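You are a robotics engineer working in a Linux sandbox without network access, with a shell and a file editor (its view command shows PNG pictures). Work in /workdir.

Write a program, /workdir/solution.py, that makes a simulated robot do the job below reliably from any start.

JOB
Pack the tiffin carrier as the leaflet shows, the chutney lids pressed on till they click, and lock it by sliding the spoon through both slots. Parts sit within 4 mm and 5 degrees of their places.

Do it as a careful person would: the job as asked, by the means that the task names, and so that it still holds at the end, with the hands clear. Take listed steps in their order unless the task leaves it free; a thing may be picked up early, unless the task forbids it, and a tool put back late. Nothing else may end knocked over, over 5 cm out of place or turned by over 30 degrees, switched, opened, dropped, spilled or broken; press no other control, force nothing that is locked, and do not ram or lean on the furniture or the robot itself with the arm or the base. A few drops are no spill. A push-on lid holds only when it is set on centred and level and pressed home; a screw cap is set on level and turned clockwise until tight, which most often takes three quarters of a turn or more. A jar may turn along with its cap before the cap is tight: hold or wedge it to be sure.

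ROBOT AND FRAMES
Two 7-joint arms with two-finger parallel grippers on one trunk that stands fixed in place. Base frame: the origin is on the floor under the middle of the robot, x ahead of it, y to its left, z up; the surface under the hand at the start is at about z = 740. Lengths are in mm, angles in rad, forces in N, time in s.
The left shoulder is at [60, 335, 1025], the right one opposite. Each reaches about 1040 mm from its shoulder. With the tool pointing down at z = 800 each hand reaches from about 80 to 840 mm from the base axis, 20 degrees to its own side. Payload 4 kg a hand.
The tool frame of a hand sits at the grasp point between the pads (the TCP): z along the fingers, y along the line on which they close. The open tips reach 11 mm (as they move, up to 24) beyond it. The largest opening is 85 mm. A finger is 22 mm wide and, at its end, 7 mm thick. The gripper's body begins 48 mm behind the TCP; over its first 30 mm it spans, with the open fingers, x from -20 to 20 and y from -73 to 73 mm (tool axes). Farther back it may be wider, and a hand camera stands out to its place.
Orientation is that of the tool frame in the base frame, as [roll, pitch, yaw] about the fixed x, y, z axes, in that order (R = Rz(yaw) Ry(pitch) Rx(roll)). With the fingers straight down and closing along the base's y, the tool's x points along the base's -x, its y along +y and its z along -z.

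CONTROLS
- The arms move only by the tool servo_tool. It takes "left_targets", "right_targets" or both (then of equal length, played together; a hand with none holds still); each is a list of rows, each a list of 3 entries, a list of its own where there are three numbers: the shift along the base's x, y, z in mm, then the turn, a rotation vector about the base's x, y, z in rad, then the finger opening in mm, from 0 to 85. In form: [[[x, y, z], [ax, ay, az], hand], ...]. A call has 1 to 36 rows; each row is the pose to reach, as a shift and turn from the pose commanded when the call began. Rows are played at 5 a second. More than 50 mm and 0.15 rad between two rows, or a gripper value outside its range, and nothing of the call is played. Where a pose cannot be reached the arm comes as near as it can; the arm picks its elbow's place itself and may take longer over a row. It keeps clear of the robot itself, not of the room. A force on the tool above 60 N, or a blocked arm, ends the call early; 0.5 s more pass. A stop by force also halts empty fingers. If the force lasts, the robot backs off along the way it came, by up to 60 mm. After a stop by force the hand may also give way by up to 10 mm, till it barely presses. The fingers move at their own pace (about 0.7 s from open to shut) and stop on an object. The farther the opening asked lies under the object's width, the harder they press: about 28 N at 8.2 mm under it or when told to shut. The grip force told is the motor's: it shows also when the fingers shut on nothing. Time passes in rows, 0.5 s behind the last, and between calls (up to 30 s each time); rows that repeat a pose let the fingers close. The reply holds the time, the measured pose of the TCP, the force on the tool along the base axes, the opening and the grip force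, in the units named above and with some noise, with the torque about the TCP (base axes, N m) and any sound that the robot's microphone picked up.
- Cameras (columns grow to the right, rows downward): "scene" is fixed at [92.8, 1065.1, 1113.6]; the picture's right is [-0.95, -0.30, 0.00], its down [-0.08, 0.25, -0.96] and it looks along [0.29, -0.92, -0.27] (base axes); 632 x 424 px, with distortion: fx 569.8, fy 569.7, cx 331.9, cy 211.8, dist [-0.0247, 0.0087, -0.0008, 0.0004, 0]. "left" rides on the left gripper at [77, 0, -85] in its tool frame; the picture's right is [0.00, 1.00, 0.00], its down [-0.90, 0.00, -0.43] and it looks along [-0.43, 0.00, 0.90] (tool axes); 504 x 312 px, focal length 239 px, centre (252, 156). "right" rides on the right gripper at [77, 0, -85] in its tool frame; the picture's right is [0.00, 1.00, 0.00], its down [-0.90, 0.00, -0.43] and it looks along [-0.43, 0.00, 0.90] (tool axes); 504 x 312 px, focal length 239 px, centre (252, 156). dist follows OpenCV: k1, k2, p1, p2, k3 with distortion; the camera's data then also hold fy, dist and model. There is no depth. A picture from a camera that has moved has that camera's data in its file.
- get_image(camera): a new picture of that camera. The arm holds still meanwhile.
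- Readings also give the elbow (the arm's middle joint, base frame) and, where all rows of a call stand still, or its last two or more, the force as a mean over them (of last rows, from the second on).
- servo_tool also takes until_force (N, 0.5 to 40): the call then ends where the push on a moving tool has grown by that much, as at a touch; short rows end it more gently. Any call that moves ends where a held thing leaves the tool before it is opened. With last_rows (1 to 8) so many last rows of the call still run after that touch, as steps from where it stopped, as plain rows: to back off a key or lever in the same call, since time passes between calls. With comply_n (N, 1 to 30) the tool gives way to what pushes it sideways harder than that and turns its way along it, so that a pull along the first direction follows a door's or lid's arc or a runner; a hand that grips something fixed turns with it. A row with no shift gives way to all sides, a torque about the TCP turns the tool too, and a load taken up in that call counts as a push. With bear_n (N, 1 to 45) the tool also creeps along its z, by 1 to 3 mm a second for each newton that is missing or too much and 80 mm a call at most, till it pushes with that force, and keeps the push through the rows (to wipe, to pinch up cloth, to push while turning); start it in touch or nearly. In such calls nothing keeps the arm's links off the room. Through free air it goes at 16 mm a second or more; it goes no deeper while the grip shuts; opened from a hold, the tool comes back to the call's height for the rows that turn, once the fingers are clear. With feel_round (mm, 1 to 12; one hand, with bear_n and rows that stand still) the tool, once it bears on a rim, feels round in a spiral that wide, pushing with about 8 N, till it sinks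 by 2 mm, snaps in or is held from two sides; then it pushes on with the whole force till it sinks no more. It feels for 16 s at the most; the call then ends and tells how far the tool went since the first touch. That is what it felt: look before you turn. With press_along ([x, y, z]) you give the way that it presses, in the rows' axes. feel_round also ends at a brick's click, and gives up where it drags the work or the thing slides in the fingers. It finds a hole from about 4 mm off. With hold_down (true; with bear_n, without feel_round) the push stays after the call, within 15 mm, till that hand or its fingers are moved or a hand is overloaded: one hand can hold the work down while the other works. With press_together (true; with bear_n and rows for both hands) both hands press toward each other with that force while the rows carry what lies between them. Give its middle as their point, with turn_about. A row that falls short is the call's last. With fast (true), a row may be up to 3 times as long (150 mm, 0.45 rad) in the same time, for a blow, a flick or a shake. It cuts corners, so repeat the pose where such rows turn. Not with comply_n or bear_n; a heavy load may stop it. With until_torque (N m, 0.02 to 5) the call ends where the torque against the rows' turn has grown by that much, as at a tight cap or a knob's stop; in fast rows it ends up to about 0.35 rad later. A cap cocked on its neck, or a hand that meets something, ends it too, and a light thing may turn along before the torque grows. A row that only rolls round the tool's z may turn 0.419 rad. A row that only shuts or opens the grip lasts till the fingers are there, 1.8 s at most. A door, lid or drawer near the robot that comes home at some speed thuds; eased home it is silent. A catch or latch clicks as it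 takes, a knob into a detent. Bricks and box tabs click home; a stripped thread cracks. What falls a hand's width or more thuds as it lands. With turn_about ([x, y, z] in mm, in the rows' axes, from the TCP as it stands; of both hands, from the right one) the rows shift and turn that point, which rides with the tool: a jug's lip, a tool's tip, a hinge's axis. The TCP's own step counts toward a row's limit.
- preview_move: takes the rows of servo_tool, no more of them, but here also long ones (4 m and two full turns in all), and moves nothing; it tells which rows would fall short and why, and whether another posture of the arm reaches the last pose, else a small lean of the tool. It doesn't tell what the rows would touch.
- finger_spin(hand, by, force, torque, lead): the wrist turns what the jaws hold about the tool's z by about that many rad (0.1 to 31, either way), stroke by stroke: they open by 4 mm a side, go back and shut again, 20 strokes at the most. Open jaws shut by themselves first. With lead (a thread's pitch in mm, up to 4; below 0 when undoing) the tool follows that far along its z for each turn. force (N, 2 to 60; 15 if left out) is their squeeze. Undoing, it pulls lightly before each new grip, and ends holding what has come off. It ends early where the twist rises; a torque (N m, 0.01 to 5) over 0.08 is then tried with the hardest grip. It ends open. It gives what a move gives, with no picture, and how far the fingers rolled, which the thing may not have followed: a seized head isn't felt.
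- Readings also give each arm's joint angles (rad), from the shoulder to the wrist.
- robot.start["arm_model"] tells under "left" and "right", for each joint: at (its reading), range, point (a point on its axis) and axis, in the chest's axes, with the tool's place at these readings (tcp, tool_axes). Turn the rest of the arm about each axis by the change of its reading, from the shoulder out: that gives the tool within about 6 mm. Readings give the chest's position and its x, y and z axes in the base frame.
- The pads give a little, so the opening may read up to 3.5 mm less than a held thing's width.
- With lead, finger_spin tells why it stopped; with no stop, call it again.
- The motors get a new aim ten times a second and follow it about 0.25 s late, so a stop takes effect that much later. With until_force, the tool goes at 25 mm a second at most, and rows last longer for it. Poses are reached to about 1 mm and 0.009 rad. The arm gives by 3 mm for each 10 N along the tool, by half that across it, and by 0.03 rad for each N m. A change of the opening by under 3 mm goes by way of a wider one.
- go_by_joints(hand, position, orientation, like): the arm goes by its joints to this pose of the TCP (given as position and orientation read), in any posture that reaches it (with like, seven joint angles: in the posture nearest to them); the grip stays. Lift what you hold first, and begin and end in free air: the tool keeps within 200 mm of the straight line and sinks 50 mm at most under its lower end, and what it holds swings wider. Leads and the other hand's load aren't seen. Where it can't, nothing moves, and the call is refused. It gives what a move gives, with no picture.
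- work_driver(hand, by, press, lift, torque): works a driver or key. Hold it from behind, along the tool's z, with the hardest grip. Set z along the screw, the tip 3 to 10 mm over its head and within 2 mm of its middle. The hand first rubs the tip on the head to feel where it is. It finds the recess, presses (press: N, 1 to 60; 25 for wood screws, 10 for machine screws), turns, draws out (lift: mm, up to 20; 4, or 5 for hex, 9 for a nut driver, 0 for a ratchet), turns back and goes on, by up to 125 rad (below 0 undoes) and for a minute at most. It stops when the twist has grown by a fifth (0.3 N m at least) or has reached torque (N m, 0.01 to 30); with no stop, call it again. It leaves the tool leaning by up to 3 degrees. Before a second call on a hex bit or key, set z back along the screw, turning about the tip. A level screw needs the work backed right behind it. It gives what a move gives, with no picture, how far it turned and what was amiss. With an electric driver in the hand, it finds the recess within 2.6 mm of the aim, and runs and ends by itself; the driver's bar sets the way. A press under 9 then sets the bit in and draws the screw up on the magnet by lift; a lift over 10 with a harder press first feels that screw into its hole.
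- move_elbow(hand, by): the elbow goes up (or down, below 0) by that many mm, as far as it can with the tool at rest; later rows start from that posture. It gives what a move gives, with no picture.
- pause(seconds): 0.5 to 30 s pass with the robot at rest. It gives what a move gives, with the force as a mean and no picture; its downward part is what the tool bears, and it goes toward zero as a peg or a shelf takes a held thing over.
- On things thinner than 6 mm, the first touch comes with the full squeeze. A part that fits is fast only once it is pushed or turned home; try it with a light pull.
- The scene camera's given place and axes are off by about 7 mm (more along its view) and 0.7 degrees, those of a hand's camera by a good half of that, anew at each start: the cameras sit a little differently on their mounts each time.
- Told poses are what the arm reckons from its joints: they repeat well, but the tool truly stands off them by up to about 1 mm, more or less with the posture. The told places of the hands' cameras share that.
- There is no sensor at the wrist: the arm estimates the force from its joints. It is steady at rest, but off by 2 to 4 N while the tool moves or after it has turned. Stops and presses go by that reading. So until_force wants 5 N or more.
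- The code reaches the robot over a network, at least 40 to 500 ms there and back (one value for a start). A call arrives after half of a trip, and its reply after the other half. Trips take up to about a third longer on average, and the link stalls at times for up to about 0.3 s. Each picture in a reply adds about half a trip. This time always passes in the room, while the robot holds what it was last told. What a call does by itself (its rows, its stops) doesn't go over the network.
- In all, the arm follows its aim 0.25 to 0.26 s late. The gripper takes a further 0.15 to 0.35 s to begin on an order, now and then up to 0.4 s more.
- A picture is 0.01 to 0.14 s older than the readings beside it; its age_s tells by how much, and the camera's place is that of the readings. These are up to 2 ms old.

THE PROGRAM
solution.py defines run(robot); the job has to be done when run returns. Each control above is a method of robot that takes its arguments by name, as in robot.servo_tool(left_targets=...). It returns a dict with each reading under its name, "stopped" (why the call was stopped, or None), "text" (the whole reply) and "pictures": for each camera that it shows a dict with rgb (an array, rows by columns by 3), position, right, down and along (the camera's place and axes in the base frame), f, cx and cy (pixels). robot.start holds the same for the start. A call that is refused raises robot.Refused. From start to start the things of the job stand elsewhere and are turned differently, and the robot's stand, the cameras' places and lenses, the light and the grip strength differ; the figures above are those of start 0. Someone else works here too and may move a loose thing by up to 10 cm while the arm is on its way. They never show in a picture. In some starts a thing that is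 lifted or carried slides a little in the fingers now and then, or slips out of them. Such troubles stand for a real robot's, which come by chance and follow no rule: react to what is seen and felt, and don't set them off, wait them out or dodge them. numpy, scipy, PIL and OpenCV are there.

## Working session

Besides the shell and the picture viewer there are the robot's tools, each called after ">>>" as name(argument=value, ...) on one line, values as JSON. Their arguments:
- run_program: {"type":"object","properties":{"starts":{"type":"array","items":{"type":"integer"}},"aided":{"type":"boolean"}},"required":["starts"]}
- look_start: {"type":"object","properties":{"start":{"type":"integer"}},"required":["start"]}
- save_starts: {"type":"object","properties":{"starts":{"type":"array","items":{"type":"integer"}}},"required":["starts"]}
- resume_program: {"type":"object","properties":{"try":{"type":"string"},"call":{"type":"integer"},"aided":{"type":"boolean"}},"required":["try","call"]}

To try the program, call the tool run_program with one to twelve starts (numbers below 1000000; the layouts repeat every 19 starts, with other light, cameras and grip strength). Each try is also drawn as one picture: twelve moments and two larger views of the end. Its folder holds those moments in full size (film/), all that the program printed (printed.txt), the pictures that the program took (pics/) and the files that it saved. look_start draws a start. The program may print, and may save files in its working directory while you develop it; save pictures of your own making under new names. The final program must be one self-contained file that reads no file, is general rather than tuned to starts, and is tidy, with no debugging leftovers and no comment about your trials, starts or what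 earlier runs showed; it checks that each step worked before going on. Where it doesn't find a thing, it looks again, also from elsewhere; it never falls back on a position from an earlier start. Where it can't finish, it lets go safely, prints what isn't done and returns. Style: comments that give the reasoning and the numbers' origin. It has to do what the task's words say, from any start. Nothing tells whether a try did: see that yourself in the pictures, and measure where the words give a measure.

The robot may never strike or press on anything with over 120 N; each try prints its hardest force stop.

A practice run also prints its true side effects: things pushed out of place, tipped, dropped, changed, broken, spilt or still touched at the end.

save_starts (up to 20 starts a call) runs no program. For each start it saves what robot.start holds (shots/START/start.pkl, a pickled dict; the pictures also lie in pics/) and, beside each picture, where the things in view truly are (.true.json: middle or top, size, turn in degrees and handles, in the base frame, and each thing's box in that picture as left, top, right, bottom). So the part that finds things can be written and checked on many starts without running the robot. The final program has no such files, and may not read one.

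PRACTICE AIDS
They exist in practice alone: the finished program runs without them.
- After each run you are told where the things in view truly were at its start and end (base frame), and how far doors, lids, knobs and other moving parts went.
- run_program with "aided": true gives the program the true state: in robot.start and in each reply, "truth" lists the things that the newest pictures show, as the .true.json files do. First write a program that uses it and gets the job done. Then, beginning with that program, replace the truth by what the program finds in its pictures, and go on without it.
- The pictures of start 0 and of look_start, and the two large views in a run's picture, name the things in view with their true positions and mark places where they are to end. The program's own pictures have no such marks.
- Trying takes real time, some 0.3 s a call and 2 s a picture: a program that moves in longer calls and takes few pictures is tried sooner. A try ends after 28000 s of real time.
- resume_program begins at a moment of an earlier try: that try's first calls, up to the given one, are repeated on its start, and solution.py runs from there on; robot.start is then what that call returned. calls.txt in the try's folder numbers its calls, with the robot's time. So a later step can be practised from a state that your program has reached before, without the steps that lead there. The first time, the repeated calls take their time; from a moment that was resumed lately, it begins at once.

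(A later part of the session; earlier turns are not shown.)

```bash
cd /workdir && cat src/k_hands.py src/l_job.py
```

```text
# ---------------------------------------------------------------- looking, taking, putting

class Hands:
    """The two arms at the bench. One works at a time while the other waits to the side."""

    def __init__(self, robot, bench):
        self.bench = bench
        self.left, self.right = self.arms = Arm(robot, "left"), Arm(robot, "right")
        self.arm = self.left

    def get_ready(self):
        """Calibrate both cameras on the leaflet and find everything on the table."""
        for arm in self.arms:
            arm.follow([arm.pose, arm.pose + (arm.home.p[2] - arm.pose.p[2]) * Z], 150)
        for arm in self.arms:
            arm.unwind(arm.home)
        sheet, leaning, downward = None, [], []
        for arm, place, bearing in ((self.right, [500, -10, 1080], 32 * DEG), (self.left, [480, 220, 1080], -15 * DEG)):
            lean = Pose(place, turn(np.cross(-Z, level(bearing)) * 42 * DEG))
            views = []
            for yaw in (45, 135, 225, 315):
                arm.move(lean @ hand_pose((0, 0, 0), bearing + yaw * DEG), FAST)
                views.append(arm.look())
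            overview = self.overview(arm)
            arm.mount, sheet = calibrate(views + overview, sheet or find_leaflet(views))
            leaning, downward = leaning + views, downward + overview
            arm.unwind(arm.home)
        self.bench.note_leaflet(leaning + downward, sheet)
        self.bench.note_trays(downward)
        self.bench.note_all(downward)

    def overview(self, arm, shift=0.0):
        """Three pictures from 440 mm up that cover this arm's half of the table."""
        views = []
        stations = ((130, 1), (440, 1), (280, 0)) if arm is self.left else ((-40, 1), (-320, 1), (-170, 0))
        for y, straight_down in stations:
            hand = hand_pose((0, 0, 0), np.pi, -CAMERA_TILT * straight_down)
            arm.move(hand + ([475 + shift, y + shift, 1180] - hand @ MOUNT.p), FAST)
            views.append(arm.look())
        return views

    def survey(self, shift):
        views = []
        for arm in sorted(self.arms, key=lambda arm: arm is not self.arm):
            self.use(arm)
            self.travel(Pose([400, 200 * arm.sign, 1080], arm.home.R))
            arm.set_grip(85)
            views += self.overview(arm, shift)
        self.bench.note_all(views)

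    def use(self, arm):
        if arm is not self.arm:
            self.park()
            self.arm = arm

    def park(self):
        self.travel(self.arm.home)
        if abs(self.arm.joints[2]) > 0.6:  # the elbow has wandered to the side
            self.arm.unwind(self.arm.home)

    def lift_needed(self, arm, hand, heights, opening):
        """How much higher the hand must be to clear all things by 20 mm, and to keep the
        wrist 265 mm from the shoulder, which is as close as the elbow lets it come."""
        points = hand_points(opening)
        if arm.load:
            points = np.concatenate([points, arm.held @ arm.load.surface])
        points = hand @ points
        wrist = arm.wrist(hand)
        folded = np.sqrt(265 ** 2 - apart(wrist, 0) ** 2) - wrist[2] if apart(wrist, 0) < 265 else 0
        return max(0, folded, (heights(points) + 20 - points[:, 2]).max())

    def travel(self, goal, descend=True):
        """Rise, cross over as low as is safe, and come straight down to the goal."""
        arm = self.arm
        heights = self.bench.heights(arm.load, berth=100)
        way = arm.between(arm.pose, goal, level_load=bool(arm.load) and arm.load.turns != 1)
        zs = np.array([pose.p[2] + self.lift_needed(arm, pose, heights, arm.opening) for pose in way])
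        zs = maximum_filter1d(zs, 3, mode="nearest")
        zs = np.minimum(np.maximum.accumulate(zs), np.maximum.accumulate(zs[::-1])[::-1])
        way = [Pose([*pose.p[:2], z], pose.R) for pose, z in zip(way, zs)]
        if zs[0] > arm.pose.p[2] + 3:
            arm.move(way[0])
        arm.follow([arm.pose] + way, FAST)
        arm.raise_elbow()
        if descend and zs[-1] > goal.p[2] + 1:
            arm.move(goal)

    def look_down(self, point, height):
        """A picture from straight above a point, by the working arm if it reaches there."""
        heights = self.bench.heights()
        choices = []
        for arm, yaw, pitch in itertools.product(self.arms, angles(180, 15)[1:], (-CAMERA_TILT, -0.25)):
            hand = hand_pose((0, 0, 0), yaw, pitch)
            hand += point + height * Z - hand @ MOUNT.p
            lift = self.lift_needed(arm, hand, heights, 85.0)
            hand += lift * Z
            if arm.reaches(hand, 1.5) and arm.reaches(Pose([*hand.p[:2], 1030], hand.R), 1.5):
                cost = (abs(arm.winding(hand) - arm.winding(arm.pose)) + lift / 30 + 4 * (arm is not self.arm)
                        + abs(apart(arm.wrist(hand), 0) - 450) / 100 + (pitch > -CAMERA_TILT))
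                choices.append((cost, arm, hand))
        if not choices:
            raise Trouble("neither hand can look there")
        _, arm, hand = min(choices, key=lambda choice: choice[0])
        self.use(arm)
        self.travel(hand + 30 * Z, descend=False)
        arm.grip = 85.0
        arm.move(hand)
        arm.set_grip(85)
        return arm.look()

    def inspect(self, part):
        """Look closely at a loose part."""
        view = self.look_down(part.pose.p + part.height * Z, 200 + part.radius)
        pose, score = part.sight([view], part.pose, 10, np.pi if part.turns == 1 else 0.15)
        if score < part.least_score:
            raise Trouble(f"the {part.name} is not where it was")
        part.pose = pose

    def take(self, part, plan):
        """Grip a part and lift it clear."""
        self.use(plan.arm)
        arm, width = plan.arm, plan.grip.width
        room = clearance(part.pose @ plan.take, width + 5, self.bench.obstacles(part))
        self.travel(part.pose @ plan.take + HOVER * Z, descend=False)
        arm.set_grip(width + 5 + np.clip(1.5 * (room - 2), 0, 12))
        arm.move(part.pose @ plan.take + HOVER * Z)
        pose, score = part.sight([arm.look()], part.pose, 6, 0.0)
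        if score < part.least_score:
            raise Trouble(f"the {part.name} is not where it was")
        part.pose = Pose.flat(pose.p, pose.yaw + wrap(part.pose.yaw - pose.yaw) / 2)
        if arm.feel_to(part.pose @ plan.take) > 3.5:
            raise Trouble(f"the fingers met something above the {part.name}")
        arm.set_grip(width - part.squeeze)
        if not arm.grip + 1.5 < arm.opening < width + 5:
            raise Trouble(f"the fingers did not close on the {part.name}")
        arm.load, arm.held = part, plan.take.inv
        arm.move(arm.pose + HOVER * Z, 60)

    def check_load(self):
        """See how the part sits in the fingers now; it may have slid. Returns the view past it."""
        arm, part = self.arm, self.arm.load
        view = arm.look()
        pose, score = part.sight_held(view, view.tool @ arm.held)
        if score < 0.12:
            raise Trouble(f"the {part.name} has shifted in the fingers")
        arm.held = view.tool.inv @ pose
        return view.past(pose @ part.surface)

    def let_go(self, wider=7.0):
        arm = self.arm
        arm.load.pose = arm.pose @ arm.held
        arm.load = arm.held = None
        arm.set_grip(arm.opening + wider)
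        arm.move(arm.pose + HOVER * Z, 50)

    def set_down(self, pose):
        arm = self.arm
        self.travel(pose @ arm.held.inv + HOVER * Z)
        arm.feel_to(pose @ arm.held.inv, near=6)
        self.let_go(10)

    def nudge(self, part, plan):
        """Pinch a part lightly and slide it to where the plan has it."""
        self.use(plan.arm)
        arm = plan.arm
        self.travel(part.pose @ plan.take + HOVER * Z, descend=False)
        arm.set_grip(plan.grip.width + 7)
        arm.move(part.pose @ plan.take + HOVER * Z, 70)
        goal = self.bench.top.pose.inv @ plan.goal
        self.bench.note_stack([arm.look()], 4)
        if arm.feel_to(part.pose @ plan.take) < 3.5:
            arm.set_grip(plan.grip.width - 5)
            arm.feel_to(Pose([*(self.bench.top.pose @ goal).p[:2], part.pose.p[2]],
                             (self.bench.top.pose @ goal).R) @ plan.take)
            arm.set_grip(plan.grip.width + 7)
        arm.move(arm.pose + HOVER * Z, 50)

    def get_clear(self):
        """After trouble: set a held part back where it came from, and draw the hand up."""
        arm = self.arm
        arm.settle()
        if arm.load and arm.opening > arm.grip + 1.5:
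            self.set_down(arm.load.pose)
        else:
            arm.load = arm.held = None
            arm.set_grip(max(arm.grip, arm.opening + 4))
            arm.move(arm.pose + HOVER * Z, 50)


# ---------------------------------------------------------------- the job

FRAME_FLOOR, STACK_PITCH, CAP_SEAT = 6.0, 52.0, 24.5


class Packer:
    def __init__(self, robot):
        self.robot = robot
        self.bench = Bench()
        self.hands = Hands(robot, self.bench)

    def look_at_stack(self):
        view = self.hands.look_down(self.bench.frame.pose @ (UPRIGHT_TOP * Z), 140)
        self.bench.note_stack([view])
        return view

    def ways_in(self, part, grips, places):
        """For each arm, the ways to put a part at one of these places on the stack's top."""
        top = self.bench.top
        finger_floor = top.pose.p[2] + top.finger_floor
        return {arm: ways_to_put(arm, part, grips, [top.pose @ place for place in places],
                                 self.bench.obstacles(part), finger_floor) for arm in self.hands.arms}

    def fetch(self, parts, places):
        """Take the handiest of like parts so that it can be put at one of these places.
        Returns it, and where to let go of it in the axes of the stack's top."""
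        hands, bench = self.hands, self.bench
        parts = [part for part in parts if part in bench.loose]
        if not all(part.pose for part in parts):
            raise Trouble(f"a {parts[0].name} is not to be seen")
        puts = self.ways_in(parts[0], parts[0].grips, places)
        part = min(parts, key=lambda part: best_transfer(part, part.pose, puts, bench.obstacles(part)).cost)
        for _ in range(3):
            hands.inspect(part)
            plan, direct = plan_move(bench, part, puts)
            hands.take(part, plan)
            if direct:
                return part, bench.top.pose.inv @ plan.goal
            hands.set_down(plan.goal)
            part.pose = bench.standing(part.pose)
        raise Trouble(f"no grip on the {part.name} serves")

    def stack(self, part):
        """Lower a tin or the lid over the uprights."""
        hands, bench = self.hands, self.bench
        self.look_at_stack()
        rise = FRAME_FLOOR if bench.top is bench.frame else STACK_PITCH
        self.fetch([part], [Pose(rise * Z)])
        arm = hands.arm
        seat = bench.top.pose.p[2] + rise - TABLE
        hands.check_load()
        hands.travel(bench.frame.pose @ Pose((UPRIGHT_TOP + 20) * Z) @ arm.held.inv)
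        hands.check_load()
        arm.move(bench.frame.pose @ Pose((UPRIGHT_TOP + 6) * Z) @ arm.held.inv)
        arm.settle()
        left = arm.feel_to(bench.frame.pose @ Pose((seat - 4) * Z) @ arm.held.inv, near=7)
        if left > 10:
            raise Trouble(f"the {part.name} caught {left:.0f} mm above its seat")
        hands.let_go(12)
        bench.note_packed(part)
        bench.top = part
        part.pose = bench.frame.pose @ Pose(seat * Z)

    def lower_in(self, parts, places):
        """Bring one of like parts down into the uppermost tin. Returns it, and how far short it stopped."""
        hands, bench = self.hands, self.bench
        part, place = self.fetch(parts, places)
        arm = hands.arm
        hands.travel(bench.top.pose @ place @ arm.held.inv + HOVER * Z, descend=False)
        bench.note_stack([hands.check_load()])
        hand = bench.top.pose @ place @ arm.held.inv
        arm.move(Pose([*hand.p[:2], arm.pose.p[2]], hand.R))
        arm.move(hand + HOVER * Z, 70)
        bench.note_stack([hands.check_load()], 4)
        hand = bench.top.pose @ place @ arm.held.inv
        arm.move(hand + (HOVER - 5) * Z)
        return part, arm.feel_to(hand)

    def fill(self, wanted):
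        """Fill the uppermost tin; `wanted` lists like parts, and the places for one of them."""
        self.true_up(wanted, [])
        for parts, places in wanted:
            if not any(part.places is places for part in parts):
                part, left = self.lower_in(parts, places)
                if left > 4:
                    raise Trouble(f"the {part.name} caught {left:.0f} mm above its place")
                self.hands.let_go()
                self.bench.note_packed(part)
                part.places = places
                self.true_up(wanted, [self.hands.arm.look()])

    def true_up(self, wanted, views):
        """See that all in the uppermost tin sits in its place, and nudge what doesn't."""
        hands, bench = self.hands, self.bench
        parts = [part for parts, places in wanted for part in parts if part.places is places]
        for tries in range(4):
            if views:
                bench.note_stack(views, 4)
            seen_at = bench.top.pose
            views = [self.look_at_stack()] + views
            for view in views[1:]:
                view.camera = bench.top.pose @ seen_at.inv @ view.camera
            views = [view.through(bench.top.pose @ ring(TIN_BORE, TIN_HEIGHT)[:, 0]) for view in views]
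            errors = {}
            for part in parts:
                guess = Pose.flat([*part.pose.p[:2], (bench.top.pose @ part.places[0]).p[2]], part.pose.yaw)
                pose, score = part.sight(views, guess, 10, 0.3)
                if score < 0.2:
                    raise Trouble(f"a {part.name} is not in its place")
                part.pose = pose
                misses = [(bench.top.pose @ place).inv @ pose for place in part.places]
                errors[part] = min(max(apart(miss.p, 0) / 2.4, abs(miss.yaw) / (5 * DEG) * (part is bench.packed[-1] and part.turns == 1)) for miss in misses)
            part = max(errors, key=errors.get, default=None)
            if not part or errors[part] < 1 or tries == 3:
                return
            plan = best_transfer(part, part.pose, self.ways_in(part, part.nudges, part.places), bench.obstacles(part))
            if plan.cost == np.inf:
                print("no nudge")
                return
            hands.nudge(part, plan)
            part.pose = plan.goal
            views = [hands.arm.look()]

    def close_pot(self, colour):
        hands, bench = self.hands, self.bench
        cap, pot = bench.caps[colour], bench.pots[colour]
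        place = Pose(bench.top.pose.inv @ pot.pose.p + CAP_SEAT * Z)
        self.lower_in([cap], [place])
        arm = hands.arm
        for force in (10, 20, 30, 40):
            arm.servo([arm.pose] * 10, bear_n=force)
            if "click" in arm.reply["text"]:
                break
        arm.servo([arm.pose] * 10, bear_n=3)
        hands.let_go()
        bench.note_packed(cap)
        arm.look()
        self.look_at_stack()

    def attempt(self, step, *arguments):
        """Do a step; after trouble, look at the whole table anew and go on from what is there."""
        for tries in range(5):
            try:
                if tries:
                    self.hands.get_clear()
                    self.hands.survey(25 * (tries % 3 - 1))
                return step(*arguments)
            except (Trouble, self.robot.Refused) as trouble:
                print(trouble)
        raise Trouble("gave up")

    def steps(self):
        bench = self.bench
        sectors = [[Pose.flat(43 * level(angle) + TIN_FLOOR * Z, angle + flip) for flip in (0, np.pi)]
                   for angle in np.array([30, 150, 210, 330, 90, 270]) * DEG]
        return [(self.stack, bench.tins["red"]),
                (self.fill, [(bench.pakodas, places) for places in sectors]),
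                (self.stack, bench.tins["yellow"]),
                (self.fill, [(bench.eggs, [Pose.flat((x, 0, TIN_FLOOR), np.pi / 2)]) for x in (-25, 25)]),
                (self.stack, bench.tins["green"]),
                (self.fill, [([pot], [Pose((x, 0, TIN_FLOOR))]) for x, pot in zip((-32, 32), bench.pots.values())]),
                (self.close_pot, "green"), (self.close_pot, "red"), (self.stack, bench.cover)]

    def pack(self):
        bench = self.bench
        self.hands.get_ready()
        bench.frame.pose = facing(bench.frame.pose, heading(self.hands.right.shoulder - bench.frame.pose.p))
        for step in self.steps():
            self.attempt(*step)
        self.look_at_stack()
        self.hands.park()


def run(robot):
    Packer(robot).pack()
```

```bash
cd /workdir && cat dev/hooks.py dev/build.sh dev/lg.sh dev/resume.py dev/x1.py dev/x2.py dev/ed.py dev/lib.py; cut -c1-300 dev/layouts.py; cat dev/t13.py
```

```text
# ---- development hooks (not part of the final program)
import pickle as _pk, sys as _sys, time as _time, traceback as _tb
np.set_printoptions(precision=1, suppress=True, linewidth=200)
_S=dict(n=0,truth=[],t=0,calls=0,t0=_time.time());_logf=open('log.txt','w')
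def _log(*a):
    _logf.write(f"{_S['t']:.0f}s c{_S['calls']} "+' '.join(str(x) for x in a)+'\n');_logf.flush()
_print=print
def print(*a): _log('PRINT',*a);_print(*a)
def _who(k=2,n=2): return '_'.join(_sys._getframe(j).f_code.co_name for j in range(k+n-1,k-1,-1)).replace('<','').replace('>','')
class _Robot:
    def __init__(s,r): s.r=r;s.start=r.start;s.Refused=r.Refused
    def __getattr__(s,n):
        def f(**k):
            rep=getattr(s.r,n)(**k);_S['calls']+=1;_S['t']=rep.get('time_s',_S['t']);_S['rep']=rep
            if n=='move_elbow': _log('ELBOW',np.array(rep[k['hand']+'_joint angles']))
            if n=='get_image': _S['truth']=rep.get('truth') or []
            if rep.get('stopped'): _log('STOP',rep['stopped'][:200])
            for key in rep:
                if 'sound' in key or 'hear' in key or 'micro' in key: _log('SOUND',key,rep[key])
            if 'bear_n' in k or _S['calls']==1: _log('TEXT',list(rep.keys()) if _S['calls']==1 else '',' | '.join(l for l in rep['text'].split('\n') if not any(w in l for w in ('joint ang','elbow','chest','orientation')))[:900])
            return rep
        return f
_look0=Arm.look
def _look(self):
    v=_look0(self);rep=_S['rep']
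    name=f"v{_S['n']:03d}_{self.side[0]}_{_who()}";_S['n']+=1
    _pk.dump(dict(rep['pictures'][self.side],w=self.opening,mp=self.mount.p,mR=self.mount.R,side=self.side,truth=rep.get('truth'),q=self.joints,t=_S['t'],state=_state()),open(name+'.pkl','wb'))
    v.name=name;_log('look',name,self.pose.p,_ypr(self.pose),'w',self.opening,'q3',self.joints[2].round(1))
    return v
Arm.look=_look
def _ypr(h): return (Rotation.from_matrix(h.R@FINGERS_DOWN.T).as_euler('ZYX')*[1,-1,1]/DEG).round().astype(int)
_NM={'frame':'frame','red tin':'red-b','yellow tin':'yellow-b','green tin':'green-b','tiffin lid':'tiffin lid','spoon':'spoon','pakoda':'pakoda','egg':'egg','red pot':'tomato','green pot':'mint','green pot lid':'green pot lid','red pot lid':'red pot lid'}
def _vs_truth(part,pose):
    T=[t for t in _S['truth'] if _NM.get(part.name,'?') in t['name']]
    if not T: return ''
    t=min(T,key=lambda t:apart(pose.p,t['centre']));c=pose@(Z*t['size'][2]/2*(part.name!='spoon'))
    return f"err {c-t['centre']} yaw {wrap(pose.yaw/DEG-t['yaw'],360/min(part.turns,1000)):.1f} ttilt {t['tilt']}"
_sight0=Part.sight
def _sight(self,views,guess,*a,**k):
    pose,score=_sight0(self,views,guess,*a,**k)
    if len(views)<=2:
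        d=guess.inv@pose
        _log('  sight',self.name,f'{score:.2f}',pose.p,f'yaw {pose.yaw/DEG:.1f} tilt {pose.tilt/DEG:.1f} moved',pose.p-guess.p,turn_vector(d.R)/DEG,_vs_truth(self,pose))
    return pose,score
Part.sight=_sight
_held0=Part.sight_held
def _held(self,view,guess):
    pose,score=_held0(self,view,guess)
    if self.tint: _log('  held',self.name,f'{score:.2f} moved',pose.p-guess.p,_vs_truth(self,pose))
    return pose,score
Part.sight_held=_held
def _rel():
    B=_S['P'].bench;T=_S['truth'];top=[t for t in T if _NM[B.top.name] in t['name']]
    if not top: return
    F=facing(Pose.flat(top[0]['centre'],top[0]['yaw']*DEG),B.top.pose.yaw);out=[]
    for p in B.packed[B.packed.index(B.top)+1:]:
        Q=[t for t in T if _NM[p.name] in t['name'] and apart(p.pose.p,t['centre'])<20]
        if Q and p.places:
            m=min(((F@q).inv@Pose.flat(Q[0]['centre'],Q[0]['yaw']*DEG) for q in p.places),key=lambda m:abs(m.yaw))
            out.append(f"({m.p[0]:.1f},{m.p[1]:.1f} {m.yaw/DEG:.0f}d z{Q[0]['centre'][2]:.0f} t{Q[0]['tilt']})")
    _log('REL',B.top.name,top[0]['centre'],top[0]['yaw'],top[0]['tilt'],*out)
def _wrapm(cls,name,after):
    f0=getattr(cls,name)
    def f(self,*a,**k):
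        r=f0(self,*a,**k);after(self,r,*a);return r
    setattr(cls,name,f)
_wrapm(Arm,'feel_to',lambda s,r,*a:_log('  feel_to left',round(r,1),s.pose.p-a[0].p,'z',s.pose.p[2].round(1),'F',s.force))
_wrapm(Arm,'set_grip',lambda s,r,*a:a[0]<85 and _log('  grip',round(float(a[0]),1),'->',s.opening,s.reply[s.side+'_gripper_force'],'F',s.force))
_wrapm(Bench,'note_stack',lambda s,r,*a:_log('  frame',_vs_truth(s.frame,s.frame.pose)))
_wrapm(Packer,'look_at_stack',lambda s,r,*a:_rel())
_wrapm(Hands,'nudge',lambda s,r,*a:_log('NUDGED',a[0].name,a[1].goal.p-a[0].pose.p,round(wrap(a[1].goal.yaw-a[0].pose.yaw)/DEG,1),_ypr(a[1].take),round(a[1].cost,1)))
_plan0=plan_move
def plan_move(*a):
    t=_time.time();p,d=_plan0(*a);_log('PLAN',a[1].name,p.arm.side,'direct' if d else 'RELAY',round(p.cost,1),_ypr(p.take),'goal',p.goal.p,f'{_time.time()-t:.1f}s real {_time.time()-_S["t0"]:.0f}');return p,d
def _parts(B): return [B.frame,*B.tins.values(),B.cover,B.spoon,*B.pakodas,*B.eggs,*B.pots.values(),*B.caps.values()]
def _state():
    P=_S['P'];B=P.bench;A=_parts(B);pr=lambda p:(p.p,p.R) if p else None
    return dict(places=[p.places and [pr(q) for q in p.places] for p in A],poses=[pr(p.pose) for p in A],packed=[A.index(p) for p in B.packed],top=A.index(B.top),trays={k:pr(v) for k,v in B.trays.items()},fixed=B.fixed.astype(np.float32),
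        arms=[(pr(a.mount),a.bias.copy(),a.grip,A.index(a.load) if a.load else None,pr(a.held)) for a in P.hands.arms],arm=P.hands.arms.index(P.hands.arm),calls=_S['calls'])
def _restore(P,d):
    B=P.bench;A=_parts(B);po=lambda q:Pose(*q) if q else None
    for p,q in zip(A,d['poses']): p.pose=po(q)
    B.packed=[A[k] for k in d['packed']];B.loose=[p for p in A if p not in B.packed];B.top=A[d['top']];B.trays={k:po(v) for k,v in d['trays'].items()};B.fixed=d['fixed'].astype(float)
    for a,(m,b,g,l,h) in zip(P.hands.arms,d['arms']): a.mount,a.bias,a.grip,a.load,a.held=po(m),b,g,(None if l is None else A[l]),po(h)
    P.hands.arm=P.hands.arms[d['arm']]
_init0=Packer.__init__
def _init(self,robot): _S['P']=self;_init0(self,robot)
Packer.__init__=_init
_run0=run
def run(robot):
    try: _main(_Robot(robot))
    except Exception: _log(_tb.format_exc());_print(_tb.format_exc()[-300:])
    _print('sim',_S['t'],'real',round(_time.time()-_S['t0']),'pics',_S['n'])
_main=_run0
#!/bin/bash
# usage: build.sh [extra dev files]
cd /workdir; cat src/[a-y]_*.py dev/hooks.py "$@" > solution.py; python -m pyflakes solution.py 2>/dev/null; python -c "compile(open('solution.py').read(),'s','exec')"
#!/bin/bash
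# lg.sh run pattern before after
grep -v "frame err" runs/$1/log.txt | sed 's/tilt 0.[01] //; s/__look//; s/| \(left\|right\)_moment.*//' | grep -B$3 -A${4:-0} -E "$2" | cut -c1-190
# usage: resume.py view.pkl extra.py...   builds solution.py with that look's state embedded as _D
import sys,pickle,base64,zlib,subprocess
d=pickle.load(open(sys.argv[1],'rb'))['state']
open('/workdir/tmp/state.py','w').write("import base64 as _b64, zlib as _zl\n_D=_pk.loads(_zl.decompress(_b64.b64decode(%r)))\n_S['calls']=_D['calls']\n"%base64.b64encode(zlib.compress(pickle.dumps(d))))
subprocess.run(['/workdir/dev/build.sh','/workdir/tmp/state.py',*sys.argv[2:]])
print('call',d['calls'])
def _true(part):
    T=[t for t in _S['truth'] if _NM.get(part.name,'?') in t['name']]
    return min(T,key=lambda t:apart(part.pose.p,t['centre'])) if T else None
def _main(robot):
    P=Packer(robot);_restore(P,_D);H,B=P.hands,P.bench
    for part,zc,w,tips in ((min(B.pakodas,key=lambda p:apart(p.pose.p,[570,-154,0])),12,30,(2,6,9,12,14,16,18)),(B.eggs[0],20,42,(12,16,20,24)),(B.pots['red'],16,46,(4,14,24,28)),(B.caps['red'],6,52,(2,5,8))):
        H.use(H.right)
        H.inspect(part);arm=H.arm
        obst=B.obstacles(part)
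        if part.name=='pakoda':
            for pitch in (0,30):
                hs=[hand_pose(part.pose.p+28*Z,y,pitch*DEG) for y in angles(180,30)[1:]]
                hs=sorted([h for h in hs if crowding(arm,h,80.,obst,60)<6],key=arm.winding,reverse=bool(pitch))
                for h in hs: H.travel(h);arm.look()
        hs=[hand_pose(part.pose.p+(tips[0]+tip_reach(w))*Z,part.pose.yaw+y) for y in ((0,np.pi) if part.turns==1 else angles(180,15))]
        h=min(hs,key=lambda h:crowding(arm,h,w+3.,obst,60));_log('CROWD',crowding(arm,h,w+3.,obst,60))
        H.travel(h+40*Z);arm.set_grip(w+8)
        for tip in tips:
            arm.feel_to(h+(tip-tips[0])*Z);arm.look();_log('CAL',part.name,'tip',tip,_true(part))
            for sq in (5,8.5,14):
                arm.set_grip(w-sq);arm.settle();_log('  CAL',sq,arm.opening,arm.reply[arm.side+'_gripper_force'],arm.force,arm.pose.p-h.p+tips[0]*Z)
            arm.look();_log('  CAL',_true(part))
            arm.set_grip(w+8)
        arm.move(arm.pose+50*Z)
_steps0=Packer.steps
def _steps(self):
    S=_steps0(self);k=_layout(self.bench);_log('LAYOUT',k)
    return [S[i] for i in {0:(0,1),1:(0,2,3,4,8),2:(0,2,4,5,6,7,8)}[k%3]]
Packer.steps=_steps
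def sub(f,a,b,n=1):
    f='/workdir/src/'+f+'.py';s=open(f).read();assert a in s,(f,a);open(f,'w').write(s.replace(a,b) if n==0 else s.replace(a,b,n))
def between(f,a,b,new):
    f='/workdir/src/'+f+'.py';s=open(f).read();i=s.index(a);j=s.index(b,i) if b else len(s);open(f,'w').write(s[:i]+new+s[j:])
import glob,pickle,sys,time,os
DBG={};PADW=3
for _f in sorted(glob.glob('/workdir/src/[a-y]_*.py')): exec(compile(open(_f).read(),_f,'exec'))
np.set_printoptions(precision=2,suppress=True,linewidth=200)
sys.path.insert(0,'/workdir/dev')
from montage import montage
def load(f,mount=None):
    d=pickle.load(open(f,'rb'));v=View(d,d['w'],mount or Pose(d['mp'],d['mR']));v.d=d;v.name=f.split('/')[-1][:-4];v.side=d['side'];return v
def loadall(pat): return [load(f) for f in sorted(glob.glob(pat))]
def overlay(v,sets,scale=3,box=None,gamma=1):
    im=cv2.resize(v.rgb[...,::-1],None,fx=scale,fy=scale,interpolation=cv2.INTER_CUBIC).clip(0,255)
    im=(255*(im/255)**gamma).astype(np.uint8).copy()
    cols=[(0,0,255),(0,255,0),(255,0,255),(0,255,255),(255,255,0),(255,0,0)]
    allp=[]
    for k,P in enumerate(sets):
        P=np.asarray(P,float)
        if P.ndim==3: P=P[:,0]
        uv=v.project(P) if P.shape[-1]==3 else P
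        allp.append(uv.reshape(-1,2))
        for u in uv.reshape(-1,2):
            if abs(u).max()<3000: cv2.circle(im,tuple((((u+.5)*scale-.5)*16).astype(int).tolist()),12,cols[k%6],-1,cv2.LINE_AA,4)
    if isinstance(box,str):
        a=np.concatenate(allp);lo=np.clip(a.min(0)-15,0,[490,300]);hi=np.clip(a.max(0)+15,lo+10,[504,312]);box=[*lo,*hi]
    if box is not None: b=(np.array(box)*scale).astype(int);im=im[b[1]:b[3],b[0]:b[2]]
    return im
def tiles(ims,cols,out,size=400,labels=None):
    o=[]
    w,h=(size,size) if np.isscalar(size) else size
    for k,im in enumerate(ims):
        s=min(w/im.shape[1],h/im.shape[0]);r=cv2.resize(im,None,fx=s,fy=s,interpolation=cv2.INTER_AREA if s<1 else cv2.INTER_CUBIC)[:h,:w]
        t=np.zeros((h,w,3),np.uint8);t[:r.shape[0],:r.shape[1]]=r
        if labels: cv2.putText(t,str(labels[k]),(2,12),0,.42,(0,255,255))
        o.append(t)
    while len(o)%cols:o.append(o[0]*0)
    cv2.imwrite(out,np.vstack([np.hstack(o[i:i+cols]) for i in range(0,len(o),cols)]))

def survey(s):
    C=pickle.load(open('/workdir/dev/cal7.pkl','rb'))
    return [load(f,Pose(*C[s,f.split('/')[-1][5]])) for f in sorted(glob.glob(f'/workdir/runs/007_start{s}/v*.pkl'))]
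def truth(s):
    T=[]
    for v in survey(s)[::-1]:
        for t in v.d['truth']:
            if not any(u['name']==t['name'] and apart(np.array(u['centre']),t['centre'])<15 for u in T): T.append(t)
    return T
def ortho(v,P,ra,rb,res,step=10,gamma=1,A=X,B=Y):
    a,b=np.meshgrid(np.arange(ra[0],ra[1]+1e-6,res),np.arange(rb[0],rb[1]+1e-6,res))
    im=sample(v.rgb,v.project(P@(a[...,None]*A+b[...,None]*B)),cv2.INTER_CUBIC)[...,::-1].clip(0,255)
    im=(255*(im/255)**gamma).astype(np.uint8).copy()
    if not step: return im
    ov=im.copy()
    xs=np.arange(np.ceil(ra[0]/step)*step,ra[1],step);ys=np.arange(np.ceil(rb[0]/step)*step,rb[1],step)
    for x in xs: u=int(round((x-ra[0])/res));cv2.line(ov,(u,0),(u,9999),(0,255,255),1)
    for y in ys: u=int(round((y-rb[0])/res));cv2.line(ov,(0,u),(9999,u),(0,255,255),1)
    im=cv2.addWeighted(im,.75,ov,.25,0)
    for x in xs: cv2.putText(im,'%g'%x,(int((x-ra[0])/res)+1,10),0,.33,(0,0,255))
    for y in ys: cv2.putText(im,'%g'%y,(0,int((y-rb[0])/res)-1),0,.33,(0,0,255))
    return im
def old(n,h='r',r=3):
    d=pickle.load(open(f'/workdir/runs/00{r}_start0/{n}.pkl','rb'));C=pickle.load(open('/workdir/dev/cal7.pkl','rb'))
    v=View(d,d['w'],Pose(*C[0,h]));v.d=d;return v
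_LAY=np.array([[383.0, 121.0, 9.0], [488.0, 157.0, -94.0], [459.0, 270.0, -90.0], [513.0, 226.0, -101.0], [420.0, 116.0, -91.0], [573.0, 219.0, -94.0], [558.0, 176.0, -95.0], [463.0, 228.0, -90.0], [505.0, 52.0, -90.0], [406.0, 211.0, -96.0], [491.0, 220.0, 111.0], [411.0, 108.0, -80.0], [401.0, 154
def _layout(B): return int(apart(_LAY,B.frame.pose.p).argmin())
exec(open('/workdir/dev/lib.py').read())
class FR:
    start={f'{s}_{k}':v for s in('left','right') for k,v in dict(orientation=[3.14,0,0],position=[0,0,0],grip_width=85,wrist_force=[0,0,0]).items()}
for s in('left','right'): FR.start[s+'_joint angles']=[0]*7
def packer(s):
    P=Packer(FR);B=P.bench;d=pickle.load(open(f'tmp/bench{s}.pkl','rb'))
    for p,q in zip(B.loose+B.packed,d['parts']): p.pose=Pose(*q) if q else None
    B.fixed=d['fixed'];B.trays={k:Pose(*v) for k,v in d['trays'].items()};return P
def ypr(h):
    return (Rotation.from_matrix(h.R@FINGERS_DOWN.T).as_euler('ZYX')*[1,-1,1]/DEG).round().astype(int)
if __name__=='__main__':
  for s in map(int,sys.argv[1:]):
    P=packer(s);B=P.bench
    for step,arg in P.steps():
        if step==P.stack: W=[([arg],[Pose((FRAME_FLOOR if B.top is B.frame else STACK_PITCH)*Z)])]
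        elif step==P.fill: W=arg
        elif step==P.close_pot: W=[([B.caps[arg]],[Pose(B.top.pose.inv@B.pots[arg].pose.p+CAP_SEAT*Z)])]
        else: continue
        for parts,places in W:
            t0=time.time();parts=[p for p in parts if p in B.loose];puts=P.ways_in(parts[0],parts[0].grips,places)
            part=min(parts,key=lambda part:best_transfer(part,part.pose,puts,B.obstacles(part)).cost)
            for it in range(3):
                try: plan,direct=plan_move(B,part,puts)
                except Trouble as e: print(s,e,round(time.time()-t0,1));break
                O=B.obstacles(part)
                if plan.cost>4 or not direct: print(s,part.name,plan.arm.side,'' if direct else 'RELAY',round(plan.cost,1),ypr(plan.take),'drop %.1f'%(plan.goal.p[2]-(B.top.pose@places[0]).p[2]),'clear %.1f %.1f'%tuple(clearance(p@plan.take,plan.grip.width+5,O) for p in (part.pose,plan.goal)),'%.1fs'%(time.time()-t0))
                part.pose=plan.goal
                if direct: break
            part.pose=B.top.pose@places[0];B.note_packed(part)
            if part.turns==1:
                plan=best_transfer(part,part.pose,P.ways_in(part,part.nudges,places),B.obstacles(part))
                if plan.cost>8: print('   nudge',round(plan.cost,1),plan.take and ypr(plan.take))
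            if step==P.stack: B.top=part
```

```bash
cd /workdir && for s in 0 6 3; do echo == $s; grep -E "REL|NUDGED|PRINT|PLAN" runs/010_start$s/log.txt | cut -c1-250 | sed 's/red tin \[[^]]*\]//; s/ real.*//' | head -70; done
```

```text
== 0
120s c53 REL frame [383.0, 121.0, 845.0] 9.0 0
125s c58 PLAN red tin left direct 2.3 [0 0 0] goal [384.6 121.3 746. ] 0.0s
173s c85 REL  -170.0 0
181s c90 PLAN pakoda left direct 18.1 [16 28  0] goal [352.3  92.8 768. ] 0.0s
227s c119 REL  -170.0 0 (1.2,6.0 12d z764 t0)
227s c119 PRINT no nudge
236s c124 PLAN pakoda right direct 15.9 [180 -21   0] goal [425.8 106.1 768. ] 0.0s
296s c157 REL  -170.0 0 (1.2,6.0 12d z764 t0) (0.7,-0.1 0d z764 t0)
296s c157 PRINT no nudge
306s c163 PLAN pakoda right direct 16.7 [180 -21   0] goal [416.2 147.3 768. ] 0.0s
351s c191 REL  -170.0 0 (1.2,6.0 12d z764 t0) (0.7,-0.1 0d z764 t0) (0.3,0.2 -1d z764 t0)
351s c191 PRINT no nudge
362s c197 PLAN pakoda right direct 19.3 [180 -21   0] goal [342.7 134.3 768. ] 0.0s
408s c226 REL  -170.0 0 (1.2,6.0 12d z764 t0) (0.7,-0.1 0d z764 t0) (0.3,0.2 -1d z764 t0) (0.7,-0.1 -2d z764 t0)
408s c226 PRINT no nudge
420s c232 PLAN pakoda left direct 23.5 [180   7   0] goal [390.5  77.3 768. ] 1.4s
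478s c264 REL  -170.0 0 (1.2,6.0 12d z764 t0) (0.7,-0.1 0d z764 t0) (0.3,0.2 -1d z764 t0) (0.7,-0.1 -2d z764 t0) (-0.7,3.7 -5d z764 t0)
478s c264 PRINT no nudge
490s c270 PLAN pakoda left RELAY 24.0 [-75   0   0] goal [340.1 -85.  744. ] 1.6s
509s c278 PRINT the fingers met something above the pakoda
574s c314 REL  -170.0 0 (1.2,6.0 12d z764 t0) (0.7,-0.1 0d z764 t0) (0.3,0.2 -1d z764 t0) (0.7,-0.1 -2d z764 t0) (-0.7,3.7 -5d z764 t0)
574s c314 PRINT no nudge
588s c320 PLAN pakoda left RELAY 18.7 [164  42   0] goal [340.1 -85.  744. ] 1.2s
638s c346 PRINT the pakoda is not where it was
701s c381 REL  -170.0 0 (1.2,6.0 12d z764 t0) (0.7,-0.1 0d z764 t0) (0.3,0.2 -1d z764 t0) (0.7,-0.1 -2d z764 t0) (-0.7,3.7 -5d z764 t0)
726s c393 NUDGED pakoda [-5.8  3.7  0. ] -14.6 [15 35  0] 45.3
736s c401 REL  -170.0 0 (1.2,6.0 12d z764 t0) (0.7,-0.1 0d z764 t0) (0.3,0.2 -1d z764 t0) (0.7,-0.1 -2d z764 t0) (-0.7,3.7 -5d z764 t0)
736s c401 PRINT no nudge
746s c406 PLAN pakoda left RELAY 10.3 [-75   0   0] goal [340.1 -85.  744. ] 1.4s
764s c415 PRINT the left hand did not get there: it fell short
829s c452 REL  -170.0 0 (1.2,6.0 12d z764 t0) (0.7,-0.1 0d z764 t0) (0.3,0.2 -1d z764 t0) (0.7,-0.1 -2d z764 t0) (-0.7,3.7 -5d z764 t0)
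829s c452 PRINT no nudge
841s c458 PLAN pakoda left RELAY 20.3 [-75   0   0] goal [340.1 -85.  744. ] 2.0s
862s c467 PRINT the pakoda is not where it was
919s c500 REL  -170.0 0 (1.2,6.0 12d z764 t0) (0.7,-0.1 0d z764 t0) (0.3,0.2 -1d z764 t0) (0.7,-0.1 -2d z764 t0) (-0.7,3.7 -5d z764 t0)
919s c500 PRINT no nudge
934s c506 PLAN pakoda left direct 11.7 [180   0   0] goal [375.5 162.4 768. ] 0.0s
984s c536 REL  -170.0 0 (1.2,6.0 12d z764 t0) (0.7,-0.1 0d z764 t0) (0.3,0.2 -1d z764 t0) (0.7,-0.1 -2d z764 t0) (-0.7,3.7 -5d z764 t0) (5.5,0.5 1d z764 t0)
1005s c546 NUDGED pakoda [-2.6  5.5  0. ] 0.6 [180  -7   0] 4.6
1015s c554 REL  -170.0 0 (2.0,5.4 12d z764 t0) (0.7,-0.1 0d z764 t0) (0.3,0.2 -1d z764 t0) (0.7,-0.1 -3d z764 t0) (-0.9,2.7 -5d z764 t0) (3.2,-1.1 6d z764 t0)
1015s c554 PRINT no nudge
1024s c560 REL  -170.0 0 (2.0,5.4 12d z764 t0) (0.7,-0.1 0d z764 t0) (0.3,0.2 -1d z764 t0) (0.7,-0.1 -3d z764 t0) (-0.9,2.7 -5d z764 t0) (3.2,-1.1 6d z764 t0)
== 6
138s c53 REL frame [558.0, 176.0, 845.0] -95.0 0
145s c58 PLAN red tin left direct 2.0 [0 0 0] goal [560.2 176.6 746. ] 0.0s
181s c77 PRINT the red tin caught 179 mm above its seat
262s c115 REL frame [558.0, 176.0, 845.0] -95.0 0
276s c122 PLAN red tin left direct 1.9 [180   0   0] goal [558. 174. 746.] 0.0s
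314s c141 PRINT the red tin caught 177 mm above its seat
404s c181 REL frame [557.0, 175.0, 845.0] -95.0 0
418s c188 PLAN red tin left direct 1.9 [180   0   0] goal [557.7 173.5 746. ] 0.0s
458s c208 PRINT the red tin caught 177 mm above its seat
548s c249 REL frame [557.0, 173.0, 845.0] -94.0 0
564s c257 PLAN red tin left direct 1.9 [0 0 0] goal [557.2 171.8 746. ] 0.0s
585s c268 PRINT the red tin slipped out of the fingers
658s c301 REL frame [557.0, 173.0, 845.0] -94.0 0
678s c310 PLAN red tin left direct 1.9 [180   0   0] goal [557.2 172.3 746. ] 0.0s
737s c337 REL  -95.0 0
747s c342 PLAN pakoda left direct 14.2 [  0 -21   0] goal [576.4 133.4 768. ] 0.0s
799s c370 REL  -95.0 0 (2.2,2.5 -3d z764 t0)
826s c380 NUDGED pakoda [ 4.8 -2.1  0. ] 2.3 [-165   28    0] 13.6
840s c388 REL  -95.0 0 (-1.3,1.9 -3d z764 t0)
851s c393 PLAN pakoda right direct 13.9 [  0 -21   0] goal [582.7 207.8 768. ] 0.0s
916s c424 REL  -95.0 0 (-1.3,1.9 -3d z764 t0) (0.7,4.6 -5d z764 t0)
939s c434 NUDGED pakoda [-2.4  4.7  0. ] 11.5 [-15 -28   0] 13.5
950s c442 REL  -95.0 0 (-1.3,1.9 -3d z764 t0) (0.7,4.6 -5d z764 t0)
963s c447 PRINT the frame is not where it was
1041s c483 REL  -95.0 0 (-1.3,1.9 -3d z764 t0) (0.7,4.6 -5d z764 t0)
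1041s c483 PRINT no nudge
1055s c489 PLAN pakoda left direct 17.6 [16 21  0] goal [539.9 211.3 768. ] 0.0s
1114s c518 REL  -95.0 0 (-1.3,1.9 -3d z764 t0) (0.7,4.6 -5d z764 t0) (0.3,3.0 4d z764 t0)
1144s c529 NUDGED pakoda [ 3.1  2.6 -0. ] -19.3 [165 -21   0] 26.6
1156s c537 REL  -95.0 0 (-1.3,1.9 -3d z764 t0) (0.7,4.6 -5d z764 t0) (2.6,0.8 2d z764 t0)
1179s c547 NUDGED pakoda [-3.3  4.9 -0. ] 13.6 [ 15 -21   0] 17.5
1192s c555 REL  -95.0 0 (-0.9,2.8 -4d z764 t0) (-1.7,2.9 -3d z764 t0) (2.2,-0.1 2d z764 t0)
1192s c555 PRINT no nudge
1205s c560 PLAN pakoda left direct 17.5 [-172  -21    0] goal [534.6 137.3 768. ] 0.0s
1268s c590 REL  -95.0 0 (-0.9,2.8 -4d z764 t0) (-1.7,2.9 -3d z764 t0) (2.2,-0.1 2d z764 t0) (4.9,3.0 1d z764 t0)
1292s c600 NUDGED pakoda [-0.6  5.3 -0. ] 0.3 [165 -28   0] 8.9
1305s c608 REL  -95.0 0 (-0.9,2.8 -4d z764 t0) (-1.7,2.9 -3d z764 t0) (2.2,-0.1 2d z764 t0) (4.9,3.0 1d z764 t0)
1305s c608 PRINT no nudge
1319s c613 PLAN pakoda right RELAY 0.4 [180   0   0] goal [520.7 -45.1 744. ] 1.9s
1372s c637 PLAN pakoda left direct 11.9 [180   0   0] goal [601.7 168.5 768. ] 0.0s
1438s c669 REL  -95.0 0 (-0.9,2.8 -4d z764 t0) (-1.7,2.9 -3d z764 t0) (2.2,-0.1 2d z764 t0) (4.9,3.0 1d z764 t0) (5.1,1.2 -4d z764 t0)
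1470s c681 NUDGED pakoda [-0.4  5.   0. ] -3.1 [165 -28   0] 9.8
1482s c689 REL  -95.0 0 (-0.9,2.8 -4d z764 t0) (-1.7,2.9 -3d z764 t0) (2.2,-0.1 2d z764 t0) (4.9,3.0 1d z764 t0) (5.1,1.2 -4d z764 t0)
1506s c699 NUDGED pakoda [-7.8 -2.9  0. ] -2.2 [180   0   0] 8.3
1519s c708 REL  -95.0 0 (-0.9,2.8 -4d z764 t0) (-1.7,2.9 -3d z764 t0) (2.6,0.8 2d z764 t0) (4.9,3.0 1d z764 t0) (0.1,0.8 0d z764 t0)
1547s c719 NUDGED pakoda [-0.5  5.3  0. ] -6.7 [165 -28   0] 9.5
1560s c727 REL  -95.0 0 (-0.9,2.8 -4d z764 t0) (-1.7,2.9 -3d z764 t0) (2.6,0.8 2d z764 t0) (4.9,3.0 1d z764 t0) (0.1,0.8 0d z764 t0)
1570s c732 PLAN pakoda left RELAY 8.6 [105  28   0] goal [500.7 -45.  744. ] 2.1s
1616s c753 PLAN pakoda left direct 11.6 [180   0   0] goal [515.9 176.4 768. ] 0.0s
1672s c783 REL  -95.0 0 (-0.9,2.8 -4d z764 t0) (-1.7,2.9 -3d z764 t0) (2.6,0.8 2d z764 t0) (4.9,3.0 1d z764 t0) (0.1,0.8 0d z764 t0) (6.9,-0.1 -1d z764 t0)
1696s c794 NUDGED pakoda [-6.8 -0.7  0. ] 2.5 [180  -7   0] 4.9
1708s c802 REL  -95.0 0 (-1.3,1.9 -4d z764 t0) (-1.7,2.9 -3d z764 t0) (2.6,0.8 2d z764 t0) (4.9,3.0 1d z764 t0) (1.0,1.8 0d z764 t0) (4.8,0.7 3d z764 t0)
1736s c813 NUDGED pakoda [ 0.5  4.9 -0. ] -10.2 [165 -28   0] 9.9
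1750s c821 REL  -95.0 0 (-1.3,1.9 -4d z764 t0) (-1.7,2.9 -3d z764 t0) (2.6,0.8 2d z764 t0) (4.9,3.0 1d z764 t0) (1.0,1.8 0d z764 t0) (4.8,0.7 3d z764 t0)
1775s c831 NUDGED pakoda [-0.8  5.8  0. ] -2.0 [165 -28   0] 10.0
1788s c839 REL  -95.0 0 (-1.3,1.9 -4d z764 t0) (-1.7,2.9 -3d z764 t0) (2.6,0.8 2d z764 t0) (4.9,3.0 1d z764 t0) (1.0,1.8 0d z764 t0) (4.8,0.7 3d z764 t0)
1796s c845 REL  -95.0 0 (-1.3,1.9 -4d z764 t0) (-1.7,2.9 -3d z764 t0) (2.6,0.8 2d z764 t0) (4.9,3.0 1d z764 t0) (1.0,1.8 0d z764 t0) (4.8,0.7 3d z764 t0)
== 3
118s c53 REL frame [513.0, 226.0, 845.0] -101.0 0
125s c59 PLAN red tin left direct 2.0 [180   0   0] goal [512.1 226.6 746. ] 0.0s
173s c86 REL  -102.0 0
184s c93 PLAN pakoda left direct 14.2 [180 -21   0] goal [525.5 184.6 768. ] 0.0s
230s c123 REL  -102.0 0 (0.3,0.6 -1d z764 t0)
240s c129 PLAN pakoda left direct 14.1 [  0 -21   0] goal [541.3 257.3 768. ] 0.0s
286s c161 REL  -102.0 0 (0.3,0.6 -1d z764 t0) (2.8,2.8 -5d z764 t0)
312s c173 NUDGED pakoda [-0.   7.4  0. ] 6.2 [-15 -28   0] 9.6
320s c181 REL  -102.0 0 (0.3,0.6 -1d z764 t0) (2.8,2.8 -5d z764 t0)
339s c191 NUDGED pakoda [-0.   4.8  0. ] 6.7 [-15 -28   0] 10.2
347s c199 REL  -102.0 0 (0.0,-0.3 -1d z764 t0) (2.8,2.8 -5d z764 t0)
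365s c209 NUDGED pakoda [-0.3  4.8  0. ] 2.9 [-15 -28   0] 9.9
373s c217 REL  -102.0 0 (0.0,-0.3 -1d z764 t0) (-0.0,3.0 -5d z764 t0)
382s c223 PLAN pakoda left direct 17.8 [180 -21   0] goal [500.2 264.4 768. ] 0.0s
431s c253 REL  -102.0 0 (0.0,-0.3 -1d z764 t0) (-0.0,3.0 -5d z764 t0) (3.8,4.8 -1d z764 t0)
450s c264 NUDGED pakoda [-4.9  4.1  0. ] 9.9 [ 15 -21   0] 14.5
458s c272 REL  -102.0 0 (0.0,-0.3 0d z764 t0) (-2.2,2.4 -4d z764 t0) (3.8,4.8 -1d z764 t0)
480s c283 NUDGED pakoda [ 5.6 -1.4  0. ] -2.6 [15 28  0] 11.7
491s c292 REL  -102.0 0 (0.0,-0.3 0d z764 t0) (-2.2,2.4 -4d z764 t0) (3.8,4.8 -1d z764 t0)
516s c304 NUDGED pakoda [ 6.  -1.3 -0. ] 1.1 [180 -21   0] 11.7
526s c312 REL  -102.0 0 (0.0,-0.3 0d z764 t0) (-2.2,2.4 -4d z764 t0) (3.5,3.8 -0d z764 t0)
535s c318 PLAN pakoda left direct 23.4 [-16  28   0] goal [484.8 193.  768. ] 1.9s
554s c326 PRINT the pakoda slipped out of the fingers
615s c360 REL  -102.0 0 (0.0,-0.3 0d z764 t0) (-2.2,2.4 -4d z764 t0) (3.5,3.8 -0d z764 t0)
640s c371 NUDGED pakoda [ 5.7 -4.1  0. ] -3.1 [15 28  0] 11.8
650s c379 REL  -102.0 0 (0.0,-0.3 0d z764 t0) (-2.2,2.4 -4d z764 t0) (3.5,3.8 -0d z764 t0)
671s c390 NUDGED pakoda [ 4.7 -1.8  0. ] -2.1 [15 28  0] 11.6
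681s c398 REL  -102.0 0 (0.0,-0.3 0d z764 t0) (-2.2,2.4 -4d z764 t0) (3.5,3.8 -0d z764 t0)
707s c410 NUDGED pakoda [ 5.2 -1.6  0. ] -0.3 [180 -21   0] 10.2
716s c418 REL  -102.0 0 (0.0,-0.3 0d z764 t0) (-2.2,2.4 -4d z764 t0) (3.5,3.8 -0d z764 t0)
725s c424 PLAN pakoda left direct 22.4 [-16  28   0] goal [484.7 193.1 768. ] 2.7s
742s c432 PRINT the pakoda slipped out of the fingers
802s c465 REL  -102.0 0 (0.0,-0.3 0d z764 t0) (-2.2,2.4 -4d z764 t0) (3.5,3.8 -0d z764 t0)
827s c476 NUDGED pakoda [ 6.9 -3.9  0. ] -4.1 [15 28  0] 11.6
836s c484 REL  -102.0 0 (0.0,-0.3 0d z764 t0) (-2.2,2.4 -4d z764 t0) (3.5,3.8 -0d z764 t0)
862s c496 NUDGED pakoda [ 5.4 -2.2 -0.1] -1.5 [180 -21   0] 11.4
872s c504 REL  -102.0 0 (0.0,-0.3 0d z764 t0) (-2.2,2.4 -4d z764 t0) (3.5,3.8 -0d z764 t0)
893s c515 NUDGED pakoda [ 4.4 -1.3  0. ] -2.3 [15 28  0] 11.2
905s c524 REL  -102.0 0 (0.0,-0.3 0d z764 t0) (-2.2,2.4 -4d z764 t0) (3.5,3.8 -0d z764 t0)
919s c531 PLAN pakoda left direct 21.3 [-16  28   0] goal [484.9 192.5 768. ] 2.3s
936s c539 PRINT the pakoda slipped out of the fingers
1002s c575 REL  -102.0 0
1002s c575 PRINT a pakoda is not in its place
1061s c608 REL  -102.0 0 (0.0,-0.3 0d z764 t0) (-2.2,2.4 -4d z764 t0) (3.5,3.8 -0d z764 t0)
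1090s c622 NUDGED pakoda [ 7.  -4.3  0. ] -3.0 [15 28  0] 12.0
1100s c630 REL  -102.0 0 (0.0,-0.3 0d z764 t0) (-2.2,2.4 -4d z764 t0) (3.5,3.8 -0d z764 t0)
1122s c641 NUDGED pakoda [ 4.5 -1.5  0. ] -8.6 [15 28  0] 14.3
1132s c649 REL  -102.0 0 (0.0,-0.3 0d z764 t0) (-2.2,2.4 -4d z764 t0) (3.5,3.8 -0d z764 t0)
1152s c660 NUDGED pakoda [ 4.7 -2.2 -0. ] -5.8 [15 28  0] 12.1
1162s c668 REL  -102.0 0 (0.0,-0.3 0d z764 t0) (-2.2,2.4 -4d z764 t0) (3.5,3.8 -0d z764 t0)
1176s c675 PLAN pakoda left direct 19.7 [-16  28   0] goal [484.9 192.6 768. ] 0.0s
1209s c693 PRINT the pakoda slipped out of the fingers
```

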